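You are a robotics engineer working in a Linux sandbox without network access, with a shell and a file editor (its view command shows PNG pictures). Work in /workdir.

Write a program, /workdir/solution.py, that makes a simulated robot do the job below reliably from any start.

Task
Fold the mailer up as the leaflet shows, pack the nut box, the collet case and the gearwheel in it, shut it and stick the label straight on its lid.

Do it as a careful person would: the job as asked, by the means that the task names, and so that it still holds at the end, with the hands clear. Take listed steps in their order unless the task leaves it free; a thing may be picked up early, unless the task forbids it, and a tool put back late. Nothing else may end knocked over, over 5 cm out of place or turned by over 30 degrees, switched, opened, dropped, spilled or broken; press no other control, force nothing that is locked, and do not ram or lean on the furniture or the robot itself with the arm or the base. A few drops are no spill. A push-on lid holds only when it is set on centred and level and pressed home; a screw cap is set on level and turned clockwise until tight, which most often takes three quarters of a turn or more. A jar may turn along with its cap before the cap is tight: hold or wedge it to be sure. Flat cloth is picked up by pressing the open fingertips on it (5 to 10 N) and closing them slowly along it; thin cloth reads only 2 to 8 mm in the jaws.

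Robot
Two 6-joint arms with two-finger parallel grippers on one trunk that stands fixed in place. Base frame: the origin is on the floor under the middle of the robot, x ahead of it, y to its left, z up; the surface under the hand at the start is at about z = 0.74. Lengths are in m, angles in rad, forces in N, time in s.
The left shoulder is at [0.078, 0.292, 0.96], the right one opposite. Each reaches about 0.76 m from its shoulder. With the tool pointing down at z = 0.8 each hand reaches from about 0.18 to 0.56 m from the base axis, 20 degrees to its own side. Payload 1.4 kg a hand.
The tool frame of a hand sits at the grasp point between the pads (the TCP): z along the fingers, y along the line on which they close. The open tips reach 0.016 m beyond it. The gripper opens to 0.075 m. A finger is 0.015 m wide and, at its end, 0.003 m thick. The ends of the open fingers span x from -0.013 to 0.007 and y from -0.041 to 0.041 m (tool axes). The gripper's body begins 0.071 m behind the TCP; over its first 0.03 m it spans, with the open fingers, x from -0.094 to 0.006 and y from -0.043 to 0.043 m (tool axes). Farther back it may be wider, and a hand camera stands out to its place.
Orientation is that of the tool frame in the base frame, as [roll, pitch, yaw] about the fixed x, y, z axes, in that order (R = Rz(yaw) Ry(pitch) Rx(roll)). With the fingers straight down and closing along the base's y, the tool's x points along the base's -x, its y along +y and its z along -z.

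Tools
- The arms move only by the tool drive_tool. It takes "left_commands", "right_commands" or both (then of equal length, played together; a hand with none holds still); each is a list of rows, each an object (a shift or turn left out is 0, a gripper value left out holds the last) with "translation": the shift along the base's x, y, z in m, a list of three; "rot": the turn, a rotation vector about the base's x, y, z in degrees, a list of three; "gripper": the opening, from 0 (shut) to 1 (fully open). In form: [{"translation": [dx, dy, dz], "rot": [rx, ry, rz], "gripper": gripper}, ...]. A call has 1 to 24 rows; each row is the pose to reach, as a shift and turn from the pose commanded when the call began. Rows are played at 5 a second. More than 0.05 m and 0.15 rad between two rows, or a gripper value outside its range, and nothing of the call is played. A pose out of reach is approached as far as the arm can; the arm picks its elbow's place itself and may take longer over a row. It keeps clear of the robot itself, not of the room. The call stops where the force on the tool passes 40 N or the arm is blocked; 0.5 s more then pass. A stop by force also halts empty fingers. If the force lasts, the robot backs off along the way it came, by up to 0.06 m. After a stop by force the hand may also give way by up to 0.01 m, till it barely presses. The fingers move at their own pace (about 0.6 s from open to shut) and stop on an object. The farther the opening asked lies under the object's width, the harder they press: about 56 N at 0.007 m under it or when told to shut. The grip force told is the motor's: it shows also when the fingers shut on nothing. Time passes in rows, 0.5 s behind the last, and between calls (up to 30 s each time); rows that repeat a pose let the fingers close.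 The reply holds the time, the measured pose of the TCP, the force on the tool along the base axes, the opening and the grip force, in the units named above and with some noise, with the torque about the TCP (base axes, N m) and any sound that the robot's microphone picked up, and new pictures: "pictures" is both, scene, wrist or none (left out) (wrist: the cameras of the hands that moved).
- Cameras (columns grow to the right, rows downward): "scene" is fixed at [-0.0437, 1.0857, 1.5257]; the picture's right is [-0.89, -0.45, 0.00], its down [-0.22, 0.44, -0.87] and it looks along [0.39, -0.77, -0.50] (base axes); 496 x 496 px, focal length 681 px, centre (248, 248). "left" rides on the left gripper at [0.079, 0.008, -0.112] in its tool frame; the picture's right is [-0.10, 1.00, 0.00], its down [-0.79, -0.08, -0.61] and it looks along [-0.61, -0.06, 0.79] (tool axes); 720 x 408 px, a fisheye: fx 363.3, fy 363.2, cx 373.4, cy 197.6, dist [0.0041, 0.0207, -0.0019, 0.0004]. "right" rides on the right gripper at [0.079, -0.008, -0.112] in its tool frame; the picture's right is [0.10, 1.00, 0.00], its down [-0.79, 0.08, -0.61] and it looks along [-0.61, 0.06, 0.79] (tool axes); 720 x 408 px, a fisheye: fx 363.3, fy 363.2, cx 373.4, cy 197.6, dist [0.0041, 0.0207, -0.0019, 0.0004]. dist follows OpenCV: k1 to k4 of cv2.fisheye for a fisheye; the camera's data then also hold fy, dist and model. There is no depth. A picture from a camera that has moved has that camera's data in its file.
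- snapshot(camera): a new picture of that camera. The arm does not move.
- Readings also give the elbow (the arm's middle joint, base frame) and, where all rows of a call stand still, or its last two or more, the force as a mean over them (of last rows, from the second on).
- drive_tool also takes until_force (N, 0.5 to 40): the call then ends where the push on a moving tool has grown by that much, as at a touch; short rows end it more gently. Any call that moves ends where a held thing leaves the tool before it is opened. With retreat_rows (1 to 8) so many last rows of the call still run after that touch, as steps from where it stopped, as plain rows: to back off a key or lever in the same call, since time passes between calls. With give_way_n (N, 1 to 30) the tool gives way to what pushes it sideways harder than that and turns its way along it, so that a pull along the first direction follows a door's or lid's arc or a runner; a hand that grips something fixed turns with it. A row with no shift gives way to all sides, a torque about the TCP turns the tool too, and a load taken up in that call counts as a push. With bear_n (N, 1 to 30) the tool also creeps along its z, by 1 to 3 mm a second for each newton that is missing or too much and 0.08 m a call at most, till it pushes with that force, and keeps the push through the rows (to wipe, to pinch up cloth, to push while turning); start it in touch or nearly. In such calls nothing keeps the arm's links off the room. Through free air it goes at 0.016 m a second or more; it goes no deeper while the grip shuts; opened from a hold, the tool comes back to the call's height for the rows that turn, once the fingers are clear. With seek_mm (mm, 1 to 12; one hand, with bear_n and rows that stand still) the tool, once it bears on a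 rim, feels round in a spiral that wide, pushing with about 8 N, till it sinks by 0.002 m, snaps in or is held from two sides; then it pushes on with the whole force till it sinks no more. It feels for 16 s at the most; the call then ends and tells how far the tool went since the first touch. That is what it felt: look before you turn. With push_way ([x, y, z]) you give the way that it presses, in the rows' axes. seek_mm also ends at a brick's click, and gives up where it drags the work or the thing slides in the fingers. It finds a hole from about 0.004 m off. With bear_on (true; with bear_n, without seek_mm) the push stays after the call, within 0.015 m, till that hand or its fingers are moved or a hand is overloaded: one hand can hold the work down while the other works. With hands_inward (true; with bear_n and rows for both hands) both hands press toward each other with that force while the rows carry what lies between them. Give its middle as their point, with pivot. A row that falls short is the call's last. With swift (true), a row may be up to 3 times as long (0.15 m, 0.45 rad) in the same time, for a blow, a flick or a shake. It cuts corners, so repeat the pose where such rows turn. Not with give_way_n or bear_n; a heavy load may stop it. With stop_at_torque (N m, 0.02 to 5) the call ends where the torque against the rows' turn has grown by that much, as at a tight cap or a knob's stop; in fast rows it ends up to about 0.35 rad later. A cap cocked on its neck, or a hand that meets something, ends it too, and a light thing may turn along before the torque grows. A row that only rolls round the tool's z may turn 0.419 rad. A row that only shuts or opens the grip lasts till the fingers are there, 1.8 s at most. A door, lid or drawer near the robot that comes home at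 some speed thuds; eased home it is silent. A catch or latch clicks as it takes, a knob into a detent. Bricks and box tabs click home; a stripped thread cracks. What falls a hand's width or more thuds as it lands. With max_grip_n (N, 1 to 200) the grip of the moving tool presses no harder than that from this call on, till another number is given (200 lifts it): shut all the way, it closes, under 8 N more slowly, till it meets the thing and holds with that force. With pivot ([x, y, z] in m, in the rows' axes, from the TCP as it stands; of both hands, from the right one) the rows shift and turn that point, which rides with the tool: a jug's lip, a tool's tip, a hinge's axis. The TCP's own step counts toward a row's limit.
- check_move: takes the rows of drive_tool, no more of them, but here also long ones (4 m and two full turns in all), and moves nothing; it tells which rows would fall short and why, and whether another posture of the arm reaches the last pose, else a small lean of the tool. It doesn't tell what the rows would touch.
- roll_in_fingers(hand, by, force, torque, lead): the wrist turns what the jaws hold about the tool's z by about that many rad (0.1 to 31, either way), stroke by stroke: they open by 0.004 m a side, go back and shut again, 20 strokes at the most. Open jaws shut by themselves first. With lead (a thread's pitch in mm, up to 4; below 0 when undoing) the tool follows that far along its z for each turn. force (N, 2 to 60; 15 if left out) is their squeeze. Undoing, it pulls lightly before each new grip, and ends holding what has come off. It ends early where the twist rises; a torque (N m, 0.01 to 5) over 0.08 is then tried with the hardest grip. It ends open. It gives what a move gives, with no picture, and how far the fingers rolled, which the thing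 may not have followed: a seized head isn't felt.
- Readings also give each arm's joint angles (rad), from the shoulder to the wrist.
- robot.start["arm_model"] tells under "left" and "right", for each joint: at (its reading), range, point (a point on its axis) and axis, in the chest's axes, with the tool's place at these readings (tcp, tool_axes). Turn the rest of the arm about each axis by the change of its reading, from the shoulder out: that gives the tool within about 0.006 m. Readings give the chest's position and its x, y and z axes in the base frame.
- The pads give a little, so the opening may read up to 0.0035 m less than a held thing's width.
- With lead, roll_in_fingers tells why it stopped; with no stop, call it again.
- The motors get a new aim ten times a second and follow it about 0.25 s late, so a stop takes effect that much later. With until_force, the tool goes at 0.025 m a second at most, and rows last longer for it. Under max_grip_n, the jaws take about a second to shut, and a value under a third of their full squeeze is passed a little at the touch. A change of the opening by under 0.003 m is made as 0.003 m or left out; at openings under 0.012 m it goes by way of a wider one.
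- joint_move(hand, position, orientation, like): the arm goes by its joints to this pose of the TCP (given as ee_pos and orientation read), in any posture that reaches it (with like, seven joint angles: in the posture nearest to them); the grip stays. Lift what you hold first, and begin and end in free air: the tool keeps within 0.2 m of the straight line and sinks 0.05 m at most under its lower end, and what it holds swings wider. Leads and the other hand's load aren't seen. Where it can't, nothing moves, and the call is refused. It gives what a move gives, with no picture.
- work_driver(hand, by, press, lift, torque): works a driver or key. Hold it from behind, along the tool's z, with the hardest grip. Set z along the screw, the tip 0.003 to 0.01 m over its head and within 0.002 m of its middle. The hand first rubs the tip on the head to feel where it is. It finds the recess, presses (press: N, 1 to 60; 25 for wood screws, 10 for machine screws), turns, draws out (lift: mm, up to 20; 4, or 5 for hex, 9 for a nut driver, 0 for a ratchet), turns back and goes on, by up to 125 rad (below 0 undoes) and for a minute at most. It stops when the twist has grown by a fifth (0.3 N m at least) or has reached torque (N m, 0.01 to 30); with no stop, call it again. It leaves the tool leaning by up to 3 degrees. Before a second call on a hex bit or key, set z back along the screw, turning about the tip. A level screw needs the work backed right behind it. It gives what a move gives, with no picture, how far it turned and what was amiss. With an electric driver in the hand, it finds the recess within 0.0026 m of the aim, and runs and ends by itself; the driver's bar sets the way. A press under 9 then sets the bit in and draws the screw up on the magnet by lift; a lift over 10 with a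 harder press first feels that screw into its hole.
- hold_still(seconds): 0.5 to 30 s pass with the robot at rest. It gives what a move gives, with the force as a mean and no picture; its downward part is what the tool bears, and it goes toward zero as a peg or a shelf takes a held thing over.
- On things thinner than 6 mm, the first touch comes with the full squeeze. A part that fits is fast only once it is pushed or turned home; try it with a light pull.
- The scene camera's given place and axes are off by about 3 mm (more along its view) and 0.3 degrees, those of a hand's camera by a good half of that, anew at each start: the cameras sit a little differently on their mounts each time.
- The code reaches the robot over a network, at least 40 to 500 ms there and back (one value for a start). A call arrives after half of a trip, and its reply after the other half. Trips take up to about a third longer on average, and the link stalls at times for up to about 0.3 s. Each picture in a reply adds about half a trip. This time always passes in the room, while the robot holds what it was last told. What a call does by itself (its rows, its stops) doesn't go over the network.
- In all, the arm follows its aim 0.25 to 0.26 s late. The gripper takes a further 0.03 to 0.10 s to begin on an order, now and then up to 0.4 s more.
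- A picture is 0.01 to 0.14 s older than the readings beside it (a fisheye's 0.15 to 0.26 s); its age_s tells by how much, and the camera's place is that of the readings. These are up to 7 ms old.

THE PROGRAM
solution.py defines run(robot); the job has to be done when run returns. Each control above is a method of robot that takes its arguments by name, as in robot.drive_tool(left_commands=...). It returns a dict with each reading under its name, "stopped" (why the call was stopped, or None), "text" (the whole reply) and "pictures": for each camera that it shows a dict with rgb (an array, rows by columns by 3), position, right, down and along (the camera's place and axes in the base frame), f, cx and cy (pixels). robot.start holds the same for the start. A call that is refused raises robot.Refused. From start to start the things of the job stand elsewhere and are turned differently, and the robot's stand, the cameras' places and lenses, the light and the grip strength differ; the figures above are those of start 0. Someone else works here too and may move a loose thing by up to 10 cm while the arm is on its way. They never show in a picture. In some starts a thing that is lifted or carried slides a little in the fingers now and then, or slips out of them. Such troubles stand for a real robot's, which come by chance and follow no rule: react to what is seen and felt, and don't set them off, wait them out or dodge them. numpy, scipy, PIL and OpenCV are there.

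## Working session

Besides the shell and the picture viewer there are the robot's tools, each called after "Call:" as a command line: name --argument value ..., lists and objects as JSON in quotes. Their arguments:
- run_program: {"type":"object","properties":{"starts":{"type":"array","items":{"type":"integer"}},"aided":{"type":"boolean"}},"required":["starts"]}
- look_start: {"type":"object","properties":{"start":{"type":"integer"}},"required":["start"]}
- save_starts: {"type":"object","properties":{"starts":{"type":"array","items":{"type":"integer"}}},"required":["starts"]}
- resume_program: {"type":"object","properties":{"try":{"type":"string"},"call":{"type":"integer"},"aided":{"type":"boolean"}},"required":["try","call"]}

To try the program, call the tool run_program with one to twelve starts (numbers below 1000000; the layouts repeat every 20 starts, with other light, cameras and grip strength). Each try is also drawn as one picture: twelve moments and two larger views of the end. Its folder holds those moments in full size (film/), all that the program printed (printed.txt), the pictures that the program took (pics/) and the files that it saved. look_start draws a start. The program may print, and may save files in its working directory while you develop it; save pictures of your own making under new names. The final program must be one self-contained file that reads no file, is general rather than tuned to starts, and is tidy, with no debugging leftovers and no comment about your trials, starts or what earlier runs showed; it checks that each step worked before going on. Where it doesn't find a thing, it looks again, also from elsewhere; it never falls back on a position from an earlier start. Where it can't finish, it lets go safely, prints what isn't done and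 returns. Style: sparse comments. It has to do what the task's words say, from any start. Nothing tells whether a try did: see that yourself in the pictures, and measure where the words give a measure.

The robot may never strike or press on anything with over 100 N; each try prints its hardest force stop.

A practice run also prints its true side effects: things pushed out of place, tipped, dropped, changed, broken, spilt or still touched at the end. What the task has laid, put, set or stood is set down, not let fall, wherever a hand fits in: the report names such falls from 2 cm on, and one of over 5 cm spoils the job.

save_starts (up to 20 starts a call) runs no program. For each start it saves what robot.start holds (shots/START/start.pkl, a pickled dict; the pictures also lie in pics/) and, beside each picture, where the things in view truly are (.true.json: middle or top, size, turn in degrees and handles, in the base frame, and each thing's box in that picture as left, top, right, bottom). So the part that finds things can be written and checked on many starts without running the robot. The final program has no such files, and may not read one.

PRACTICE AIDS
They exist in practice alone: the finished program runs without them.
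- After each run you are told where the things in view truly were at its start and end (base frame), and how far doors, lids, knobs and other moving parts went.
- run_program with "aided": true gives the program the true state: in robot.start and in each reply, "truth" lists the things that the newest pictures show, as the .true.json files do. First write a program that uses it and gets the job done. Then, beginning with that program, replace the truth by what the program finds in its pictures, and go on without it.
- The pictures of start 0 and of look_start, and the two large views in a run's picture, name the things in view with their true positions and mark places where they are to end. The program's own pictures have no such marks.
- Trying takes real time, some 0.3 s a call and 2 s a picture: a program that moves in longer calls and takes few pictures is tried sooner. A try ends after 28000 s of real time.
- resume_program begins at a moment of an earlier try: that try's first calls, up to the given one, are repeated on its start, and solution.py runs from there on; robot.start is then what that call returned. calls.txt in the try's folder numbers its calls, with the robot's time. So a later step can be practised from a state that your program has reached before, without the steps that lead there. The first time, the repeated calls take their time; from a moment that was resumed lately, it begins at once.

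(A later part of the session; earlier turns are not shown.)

```bash
cd /workdir/dev; cat kin.py cam.py box.py flat.py base1.py
```

```text
import numpy as np, cv2, math
from scipy.spatial.transform import Rotation as Rot

def rotv(v): return Rot.from_rotvec(np.asarray(v,float)).as_matrix()
def logr(R): return Rot.from_matrix(R).as_rotvec()
def rx(a): return rotv([math.radians(a),0,0])
def ry(a): return rotv([0,math.radians(a),0])
def rz(a): return rotv([0,0,math.radians(a)])
def pose(p,R=None):
    T=np.eye(4); T[:3,3]=p
    if R is not None: T[:3,:3]=R
    return T
def inv(T): return pose(-T[:3,:3].T@T[:3,3],T[:3,:3].T)
DOWN=np.diag([-1.,1.,-1.])
J=[0,1,3,4,5,6]
class Chain:
    def __init__(s,m,chest):
        s.q0=np.array(m['at'])[J]; s.lim=np.array(m['range'])[J]
        s.pt=np.array(m['point'])[J]+chest; s.ax=np.array(m['axis'])[J]
        s.ax/=np.linalg.norm(s.ax,axis=1)[:,None]
        s.T0=pose(np.array(m['tcp'])+chest,Rot.from_matrix(np.array(m['tool_axes']).T).as_matrix())
    def fk(s,q,full=False):
        T=np.eye(4); P=[];A=[]
        for i in range(6):
            P.append(T[:3,:3]@s.pt[i]+T[:3,3]); A.append(T[:3,:3]@s.ax[i])
            R=cv2.Rodrigues(s.ax[i]*(q[i]-s.q0[i]))[0]
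            T=T@pose(s.pt[i]-R@s.pt[i],R)
        T=T@s.T0
        return (T,np.array(P),np.array(A)) if full else T
    def jac(s,q):
        T,P,A=s.fk(q,True)
        return T,np.vstack([np.cross(A,T[:3,3]-P).T,A.T])
    def ik(s,G,q,n=40):
        q=np.array(q,float)
        for _ in range(n):
            T,Jm=s.jac(q)
            e=np.r_[G[:3,3]-T[:3,3],0.2*cv2.Rodrigues(G[:3,:3]@T[:3,:3].T)[0].ravel()]
            if np.linalg.norm(e)<1e-5: break
            Jm[3:]*=0.2
            dq=np.linalg.solve(Jm.T@Jm+1e-5*np.eye(6),Jm.T@e)
            q=np.clip(q+dq/max(1,np.abs(dq).max()/0.4),s.lim[:,0],s.lim[:,1])
        return q,np.linalg.norm(e)
def cam_pose(p):
    R=np.array([p['right'],p['down'],p['along']],float).T
    u,_,vt=np.linalg.svd(R)
    return pose(p['position'],u@vt)
def project(p,X,C):
    Y=(np.asarray(X,float)-C[:3,3])@C[:3,:3]
    if p.get('model')=='fisheye':
        r=np.hypot(Y[...,0],Y[...,1])+1e-12; t=np.arctan2(r,Y[...,2]); k=p['dist']; t2=t*t
        d=t*(1+t2*(k[0]+t2*(k[1]+t2*(k[2]+t2*k[3]))))/r
        return np.stack([p['cx']+p['f']*d*Y[...,0],p['cy']+p['fy']*d*Y[...,1]],-1)
    z=np.maximum(Y[...,2],1e-3)
    return np.stack([p['cx']+p['f']*Y[...,0]/z,p['cy']+p['f']*Y[...,1]/z],-1)
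def rays(p,uv,C):
    uv=np.asarray(uv,float)
    x=(uv[...,0]-p['cx'])/p['f']; y=(uv[...,1]-p['cy'])/p.get('fy',p['f'])
    if p.get('model')=='fisheye':
        d=np.hypot(x,y)+1e-12; t=d.copy(); k=p['dist']
        for _ in range(8):
            t2=t*t; t=d/(1+t2*(k[0]+t2*(k[1]+t2*(k[2]+t2*k[3]))))
        v=np.stack([np.sin(t)*x/d,np.sin(t)*y/d,np.cos(t)],-1)
    else:
        v=np.stack([x,y,np.ones_like(x)],-1); v/=np.linalg.norm(v,axis=-1,keepdims=True)
    return v@C[:3,:3].T
def on_plane(p,uv,C,z):
    v=rays(p,uv,C); return C[:3,3]+v*((z-C[2,3])/v[...,2])[...,None]
def top_view(p,C,F,x0,x1,y0,y1,res):
    X,Y=np.meshgrid(np.arange(x1,x0,-res),np.arange(y1,y0,-res),indexing='ij')
    P=np.stack([X,Y,0*X],-1)@F[:3,:3].T+F[:3,3]
    uv=project(p,P,C).astype(np.float32)
    return cv2.remap(p['rgb'],uv[...,0],uv[...,1],cv2.INTER_CUBIC)
CARD=3.0
def _panels():
    def full(h): return h+[(x,-y) for x,y in h[::-1] if y]
    notch=[(-116.5+10*math.cos(a),10*math.sin(a)) for a in np.radians([0,30,60,90])]
    P={'base':(None,(0,0),(1,0),full([(-51.5,83.2),(51.5,83.2)])),
       'front':('base',(-51.5,0),(-1,0),full(notch+[(-116.5,80),(-51.5,80)])),
       'back':('base',(51.5,0),(1,0),full([(51.5,80),(116.5,80)])),
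       'lid':('back',(116.5,0),(1,0),full([(116.5,72.5),(215.5,72.5)])),
       'flap':('lid',(215.5,0),(1,0),full([(215.5,68),(258,68),(266,65),(272,59),(275,50)]))}
    ear=[(54.5,80),(54.5,125),(57,128),(99,128),(112,105),(114.5,80)]
    for n,s in(('L',1),('R',-1)):
        for name,parent,y,poly in(
            ('front ear','front',80,[(-x,y) for x,y in ear]),('back ear','back',80,ear),
            ('outer','base',83.2,[(-53,83.2),(-53,148.3),(53,148.3),(53,83.2)]),
            ('top','outer'+n,148.3,[(-49,148.3),(-49,155.1),(49,155.1),(49,148.3)]),
            ('inner','top'+n,155.1,[(-49,155.1),(-46.5,218.1),(-9,218.1),(-9,221),(9,221),(9,218.1),(46.5,218.1),(49,155.1)]),
            ('wing','lid',72.5,[(118.5,72.5),(121,83),(128,97),(141,113),(157,125),(165,128),(190,128),(209,72.5)])):
            P[name+n]=(parent,(0,s*y),(0,s),[(x,s*y) for x,y in poly])
    return {k:(p,np.r_[h,CARD/2]/1e3,np.array([d[1],-d[0],0.]),np.c_[np.array(poly,float),np.full(len(poly),CARD/2)]/1e3) for k,(p,h,d,poly) in P.items()}
PANELS=_panels()
def frames(F,folds):
    T={}
    for k,(parent,h,ax,_) in PANELS.items():
        if parent is None: T[k]=F; continue
        a=folds.get(k,0)
        if a:
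            R=cv2.Rodrigues(ax*math.radians(a))[0]; T[k]=T[parent]@pose(h-R@h,R)
        else: T[k]=T[parent]
    return T
def apply(T,P): return np.asarray(P,float)@T[:3,:3].T+T[:3,3]
HALF=np.array([(-116.5,10),(-116.5,80),(-114.5,80),(-112,105),(-99,128),(-57,128),(-53,128),(-53,148.3),(-49,148.3),(-46.5,218.1),(46.5,218.1),(49,148.3),(53,148.3),(53,128),(57,128),(99,128),(112,105),(114.5,80),(118.5,76),(121,83),(128,97),(141,113),(157,125),(165,128),(190,128),(209,72.5),(215.5,72.5),(215.5,68),(258,68),(266,65),(272,59),(275,50),(275,0)])*1e-3
def outline(step=0.005):
    P=[];N=[]
    for sg in(1,-1):
        for a,b in zip(HALF[:-1],HALF[1:]):
            L=np.linalg.norm(b-a)
            if L<0.011: continue
            t=(b-a)/L; n=np.array([-t[1],t[0]])
            for u in np.linspace(0.003,L-0.003,max(2,int(L/step))):
                P.append((a+t*u)*[1,sg]); N.append(n*[1,sg])
    return np.array(P),np.array(N)
def cardness(rgb):
    f=cv2.GaussianBlur(rgb.astype(np.float32),(0,0),0.7)
    return (f[...,0]-f[...,1])/(f.sum(-1)+30), f.sum(-1)/3
def fit_flat(p,C,F,it=(40,25,15,10,6,4,3,3)):
    P,N=outline(); P3=np.c_[P,np.full(len(P),0.0005)]@F[:3,:3].T+F[:3,3]; N3=np.c_[N,0*N[:,0]]@F[:3,:3].T
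    f=cv2.GaussianBlur(p['rgb'].astype(np.float32),(0,0),0.7); H,W=f.shape[:2]
    card=f[...,0]-f[...,1]; br=f.sum(-1)/3
    C=C.copy()
    for w in it:
        uv=project(p,P3,C); T3=np.cross([0,0,1],N3); t=project(p,P3+1e-3*T3,C)-uv; n=np.c_[t[:,1],-t[:,0]]; n/=np.linalg.norm(n,axis=1)[:,None]
        n*=np.sign(((project(p,P3+1e-3*N3,C)-uv)*n).sum(1))[:,None]
        s=np.arange(-w-3,w+3.1,0.5); Q=(uv[:,None]+s[None,:,None]*n[:,None]).astype(np.float32)
        v=cv2.remap(card,Q[...,0],Q[...,1],cv2.INTER_LINEAR); b=cv2.remap(br,Q[...,0],Q[...,1],cv2.INTER_LINEAR)
        g=v[:,:-4]-v[:,4:]; ss=s[2:-2]
        k=np.clip(g[:,4:-4].argmax(1)+4,5,len(ss)-6); i=np.arange(len(k))
        wg=np.maximum(np.stack([g[i,k+j] for j in range(-4,5)],1)-0.4*g[i,k][:,None],0)+1e-9
        d=ss[k]+0.5*(wg*np.arange(-4,5)).sum(1)/wg.sum(1)
        ok=(g[i,k]>15)&(v[i,k+6]<-15)&(v[i,k-2]>5)&(uv[:,0]>4)&(uv[:,0]<W-5)&(uv[:,1]>4)&(uv[:,1]<H-5)
        tg=uv+d[:,None]*n
        for _ in range(3):
            u0=project(p,P3,C); r=((tg-u0)*n).sum(1); Jm=[]
            for j in range(6):
                e=np.zeros(6); e[j]=1e-5
                Jm.append(((project(p,P3,C@pose(e[:3],rotv(e[3:])))-u0)*n).sum(1)/1e-5)
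            Jm=np.array(Jm).T; wt=ok/(1+(r/(0.25*w))**2)
            Hs=Jm.T@(Jm*wt[:,None])
            e=np.linalg.solve(Hs+np.diag([1e4*w]*3+[1e3*w]*3),Jm.T@(wt*r)); C=C@pose(e[:3],rotv(e[3:]))
    return C,r,ok,uv,Hs
import json,pickle,time,re
from scipy.optimize import least_squares
np.set_printoptions(suppress=True,precision=4,linewidth=200)
KP=np.array([80,80,80,10,10,10.])
TIP=np.array([-0.003,0,0.016])
HANDS=('left','right')
def aim(tip,yaw=0,pitch=0,roll=0,spin=0,off=TIP):
    R=rz(yaw)@ry(-pitch)@rx(roll)@rz(spin)@DOWN
    return pose(np.asarray(tip,float)-R@off+[0,0,0.009*abs(R[2,0])+0.002*abs(R[2,1])],R)
def lerp(A,B,u): return pose(A[:3,3]+(B[:3,3]-A[:3,3])*u,rotv(logr(B[:3,:3]@A[:3,:3].T)*u)@A[:3,:3])
def steps(A,B,step,turn): return max(1,math.ceil(max(np.linalg.norm(B[:3,3]-A[:3,3])/step,np.linalg.norm(logr(B[:3,:3]@A[:3,:3].T))/turn)-1e-6))
class Bot:
    def __init__(s,robot):
        s.r=robot; s.last=robot.start
        s.ch={h:Chain(ARM[h],np.array([0,0,0.96])) for h in HANDS}
        s.cmd={h:s.read(h) for h in HANDS}
        s.dq={h:np.zeros(6) for h in HANDS}; s.mount={h:np.eye(4) for h in HANDS}
        s.goal=dict(s.cmd); s.f={h:np.zeros(3) for h in HANDS}; s.at={h:TIP for h in HANDS}; s.twist={h:np.zeros(3) for h in HANDS}; s.heard=[]; s.log=[]; s.n=0; s.calls=[]
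    def q(s,h,r=None): return np.array((r or s.last)[h+'_joint angles'])[J]
    def read(s,h,r=None):
        r=r or s.last
        return pose(r[h+'_ee_pos'],Rot.from_euler('xyz',r[h+'_orientation']).as_matrix())
    def true(s,h,r=None):
        q=s.q(h,r); return s.ch[h].fk(q+s.dq[h])@inv(s.ch[h].fk(q))@s.read(h,r)
    def tip(s,h): T=s.true(h); return T[:3,3]+T[:3,:3]@TIP-[0,0,0.009*abs(T[2,0])+0.002*abs(T[2,1])]
    def cam(s,h,r):
        if h=='scene': return cam_pose(r['pictures'][h])
        return s.true(h,r)@inv(s.read(h,r))@cam_pose(r['pictures'][h])@s.mount[h]
    def tocmd(s,h,G,q,f):
        q,e=s.ch[h].ik(G,q)
        if e>8e-3: raise RuntimeError(f'unreachable {h} {G[:3,3]} {e:.3f} {q}')
        if e>2e-3: print('  marginal',h,G[:3,3],round(e,4))
        T,Jm=s.ch[h].jac(q)
        bend=Jm.T@np.r_[f,np.cross(T[:3,:3]@s.at[h],f)+s.twist[h]]/KP
        return s.ch[h].fk(q-s.dq[h]+bend)@inv(T)@G,q
    def go(s,left=None,right=None,gl=None,gr=None,step=0.03,turn=0.12,hold=0,**kw):
        G={'left':left,'right':right}; g={'left':gl,'right':gr}
        hs=[h for h in G if G[h] is not None or g[h] is not None]
        W={h:[s.goal[h]]+([s.goal[h]] if G[h] is None else G[h] if isinstance(G[h],list) else [G[h]]) for h in hs}
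        m=max(len(w) for w in W.values()); P={h:[] for h in hs}
        for h in hs: W[h]+=[W[h][-1]]*(m-len(W[h]))
        for i in range(m-1):
            n=max(1,max(int(math.ceil(max(np.linalg.norm(W[h][i+1][:3,3]-W[h][i][:3,3])/step,np.linalg.norm(logr(W[h][i+1][:3,:3]@W[h][i][:3,:3].T))/turn)-1e-6)) for h in hs))
            for h in hs: P[h]+=[lerp(W[h][i],W[h][i+1],k/n) for k in range(1,n+1)]
        for h in hs: P[h]+=[P[h][-1]]*hold
        return s.path(P,g,**kw)
    def path(s,P,g={},pictures=None,fl=None,fr=None,ramp=None,**kw):
        n=len(next(iter(P.values()))); f0=dict(s.f); f1={h:s.f[h] if f is None else np.array(f,float) for h,f in zip(HANDS,(fl,fr))}; ramp=ramp or n
        rows=[]; q={h:s.q(h) for h in P}; prev=dict(s.cmd)
        for k in range(n):
            T={}
            for h in P:
                s.f[h]=f1[h][min(k,len(f1[h])-1)] if f1[h].ndim==2 else f0[h]+(f1[h]-f0[h])*min(1,(k+1)/ramp)
                T[h],q[h]=s.tocmd(h,P[h][k],q[h],s.f[h]); s.goal[h]=P[h][k]
            m=max(steps(prev[h],T[h],0.045,0.14) for h in P)
            rows+=[{h:(lerp(prev[h],T[h],i/m),None if g.get(h) is None else float(g[h] if np.isscalar(g[h]) else g[h][min(k,len(g[h])-1)])) for h in P} for i in range(1,m+1)]; prev=T
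        tries=0
        while rows:
            a={}; part=rows[:24]; hs=list(part[0])
            for h in hs:
                A=s.cmd[h]; a[h+'_commands']=[]
                for r in part:
                    T,o=r[h]; row={'translation':(T[:3,3]-A[:3,3]).tolist(),'rot':np.degrees(logr(T[:3,:3]@A[:3,:3].T)).tolist()}
                    if o is not None: row['gripper']=o
                    a[h+'_commands'].append(row)
                s.cmd[h]=T
            if pictures and len(rows)<=24: a['pictures']=pictures
            s.last=s.r.drive_tool(**a,**kw); s.n+=1; why=s.last['stopped']
            extra=[l for l in s.last['text'].split('\n') if l.split(':')[0] not in s.r.start and 'mean force' not in l and 'allow a turn' not in l and 'stops so far' not in l]
            s.calls.append((a,kw,{k:v for k,v in s.last.items() if k!='pictures'},dict(s.cmd)))
            s.heard+=[l for l in extra if l.startswith('heard')]
            if extra: print('  TEXT',s.n,[e[:130] for e in extra])
            short=[h for h in hs if any(l.startswith(h+' hand') for l in extra)]
            if why and 'left the tool' in why and tries<4:
                tries+=1; rows=rows[int(re.findall(r'\d+',why)[0])-1:]; idle={h:(s.cmd[h],None) for h in HANDS}
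                s.cmd={h:s.read(h) for h in HANDS}; rows=[dict(idle,**r) for r in rows]
                m=max(steps(s.cmd[h],rows[0][h][0],0.02,0.07) for h in HANDS)
                rows=[{h:(lerp(s.cmd[h],rows[0][h][0],i/m),rows[0][h][1]) for h in HANDS} for i in range(1,m)]+rows
                continue
            if why or short:
                for h in(HANDS if why else short): s.cmd[h]=s.read(h); s.goal[h]=s.true(h); s.f[h]=np.zeros(3)
                break
            rows=rows[24:]
        if pictures: s.keep(s.last)
        return s.last
    def sync(s,h):
        T=s.cmd[h]; s.last=s.r.joint_move(hand=h,position=T[:3,3].tolist(),orientation=Rot.from_matrix(T[:3,:3]).as_euler('xyz').tolist(),like=s.last[h+'_joint angles']); s.n+=1
    def push(s,h):
        q=s.ch[h].ik(s.read(h),s.q(h))[0]; tau=KP*(s.ch[h].ik(s.cmd[h],q)[0]-q); T,Jm=s.ch[h].jac(q)
        A=(Jm[:3]+np.cross(Jm[3:].T,T[:3,:3]@s.at[h]).T).T; w=1/np.array([.3,.3,.3,.06,.06,.06])
        return np.linalg.lstsq(A*w[:,None],tau*w,rcond=None)[0]
    def keep(s,r):
        s.log.append({'truth':r.get('truth'),'T':{h:s.true(h) for h in HANDS},'pics':{c:dict(p,C=s.cam(c,r)) for c,p in r['pictures'].items()},'r':{k:v for k,v in r.items() if k!='pictures'}})
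    def snap(s,c):
        r=s.r.snapshot(camera=c); s.n+=1; s.last=dict(s.last,**r); s.keep(s.last); return s.last
    def state(s):
        return dict(cmd=s.cmd,dq=s.dq,mount=s.mount,goal=s.goal,f=s.f,twist=s.twist,n=s.n)
    def tell(s,tag,h=None,F=np.eye(4),cam=None):
        if cam: s.snap(cam)
        o=f'{tag} n={s.n}'
        for k in([h] if h else []):
            o+=f" tip {np.round(1e3*(inv(F)@np.r_[s.tip(k),1])[:3],1)} lag {np.round(1e3*F[:3,:3].T@(s.goal[k][:3,3]-s.true(k)[:3,3]),1)} F {np.round(F[:3,:3].T@s.push(k),1)} op {s.last[k+'_opening']*1e3:.1f} g {s.last[k+'_gripper_force']} rot {np.round(np.degrees(F[:3,:3].T@logr(s.true(k)[:3,:3]@s.goal[k][:3,:3].T)),1)}"
        if cam:
            for t in s.last.get('truth',[]):
                if t['name']=='mailer': o+=f" | M {t['centre']} {t['yaw']} {t['tilt']}"
                if 'now' in t and abs(t['now'])>0.5: o+=f" | {''.join(w[0] for w in t['name'].split()[1:])} {t['now']:.0f}"
        print(o)
def true_frame(truth):
    m=[t for t in truth if t['name']=='mailer'][0]
    return pose([m['centre'][0],m['centre'][1],0.74],rz(m['yaw']+90))
def calibrate(b,F):
    c=F[:3,3]; D={h:[] for h in HANDS}; F2=F@pose([0,0,0.0025])
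    for h,o,sg in(('left','right',1),('right','left',-1)):
        b.go(**{o:pose([0.27,-sg*0.38,0.97],DOWN)})
        for dx,dy,z,yaw,p in[(-0.08,0.03,0.87,0,0),(-0.09,0.0,0.79,-30,20),(0,0.06,0.80,-80,15),(-0.03,0.12,0.84,-20,0)]:
            r=b.go(**{h:aim([c[0]+dx,c[1]+sg*dy,z],sg*yaw,p)},hold=2,pictures='wrist'); p=r['pictures'][h]
            C,res,ok,uv,Hs=fit_flat(p,cam_pose(p),F2); D[h].append((b.q(h),b.read(h),inv(b.read(h))@cam_pose(p),C))
        b.go(**{h:aim([c[0]-0.03,c[1]+sg*0.15,0.9])})
    def res(x):
        o=[x[24:26]/0.001,x[26:]/0.006]; E=F@pose([x[24],x[25],0],rotv([0,0,x[26]]))@inv(F)
        for i,h in enumerate(HANDS):
            y=x[12*i:12*i+12]; o+=[y[:6]/0.03,y[6:9]/0.0012,y[9:]/0.002]
            for q,T,M,C in D[h]:
                Tt=b.ch[h].fk(q+y[:6])@inv(b.ch[h].fk(q))@T; Tm=E@C@inv(M@pose(y[6:9],rotv(y[9:])))
                o+=[(Tm[:3,3]-Tt[:3,3])*1e3,np.degrees(logr(Tm[:3,:3]@Tt[:3,:3].T))*4]
        return np.concatenate(o)
    f=least_squares(res,np.zeros(27),x_scale=1e-2); x=f.x; print('cal cost',f.cost,x[24:])
    for i,h in enumerate(HANDS):
        y=x[12*i:12*i+12]; b.dq[h]=y[:6]; b.mount[h]=pose(y[6:9],rotv(y[9:])); b.goal[h]=b.true(h)
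    return F@pose([x[24],x[25],0],rotv([0,0,x[26]]))
def dump(b,name='log.pkl',**kw): pickle.dump(dict(log=b.log,calls=b.calls,state=b.state(),**kw),open(name,'wb'))

def restore(b,st):
    for k in set(st)&{'cmd','dq','mount','goal','f','twist'}: setattr(b,k,{h:np.array(st[k][h]) for h in HANDS})
    b.n=st['n']
def checkpoint(b,name,**kw):
    pickle.dump(dict(b.state(),**kw),open(f'cp_{name}.pkl','wb')); print('CHECKPOINT',name,b.n)
```

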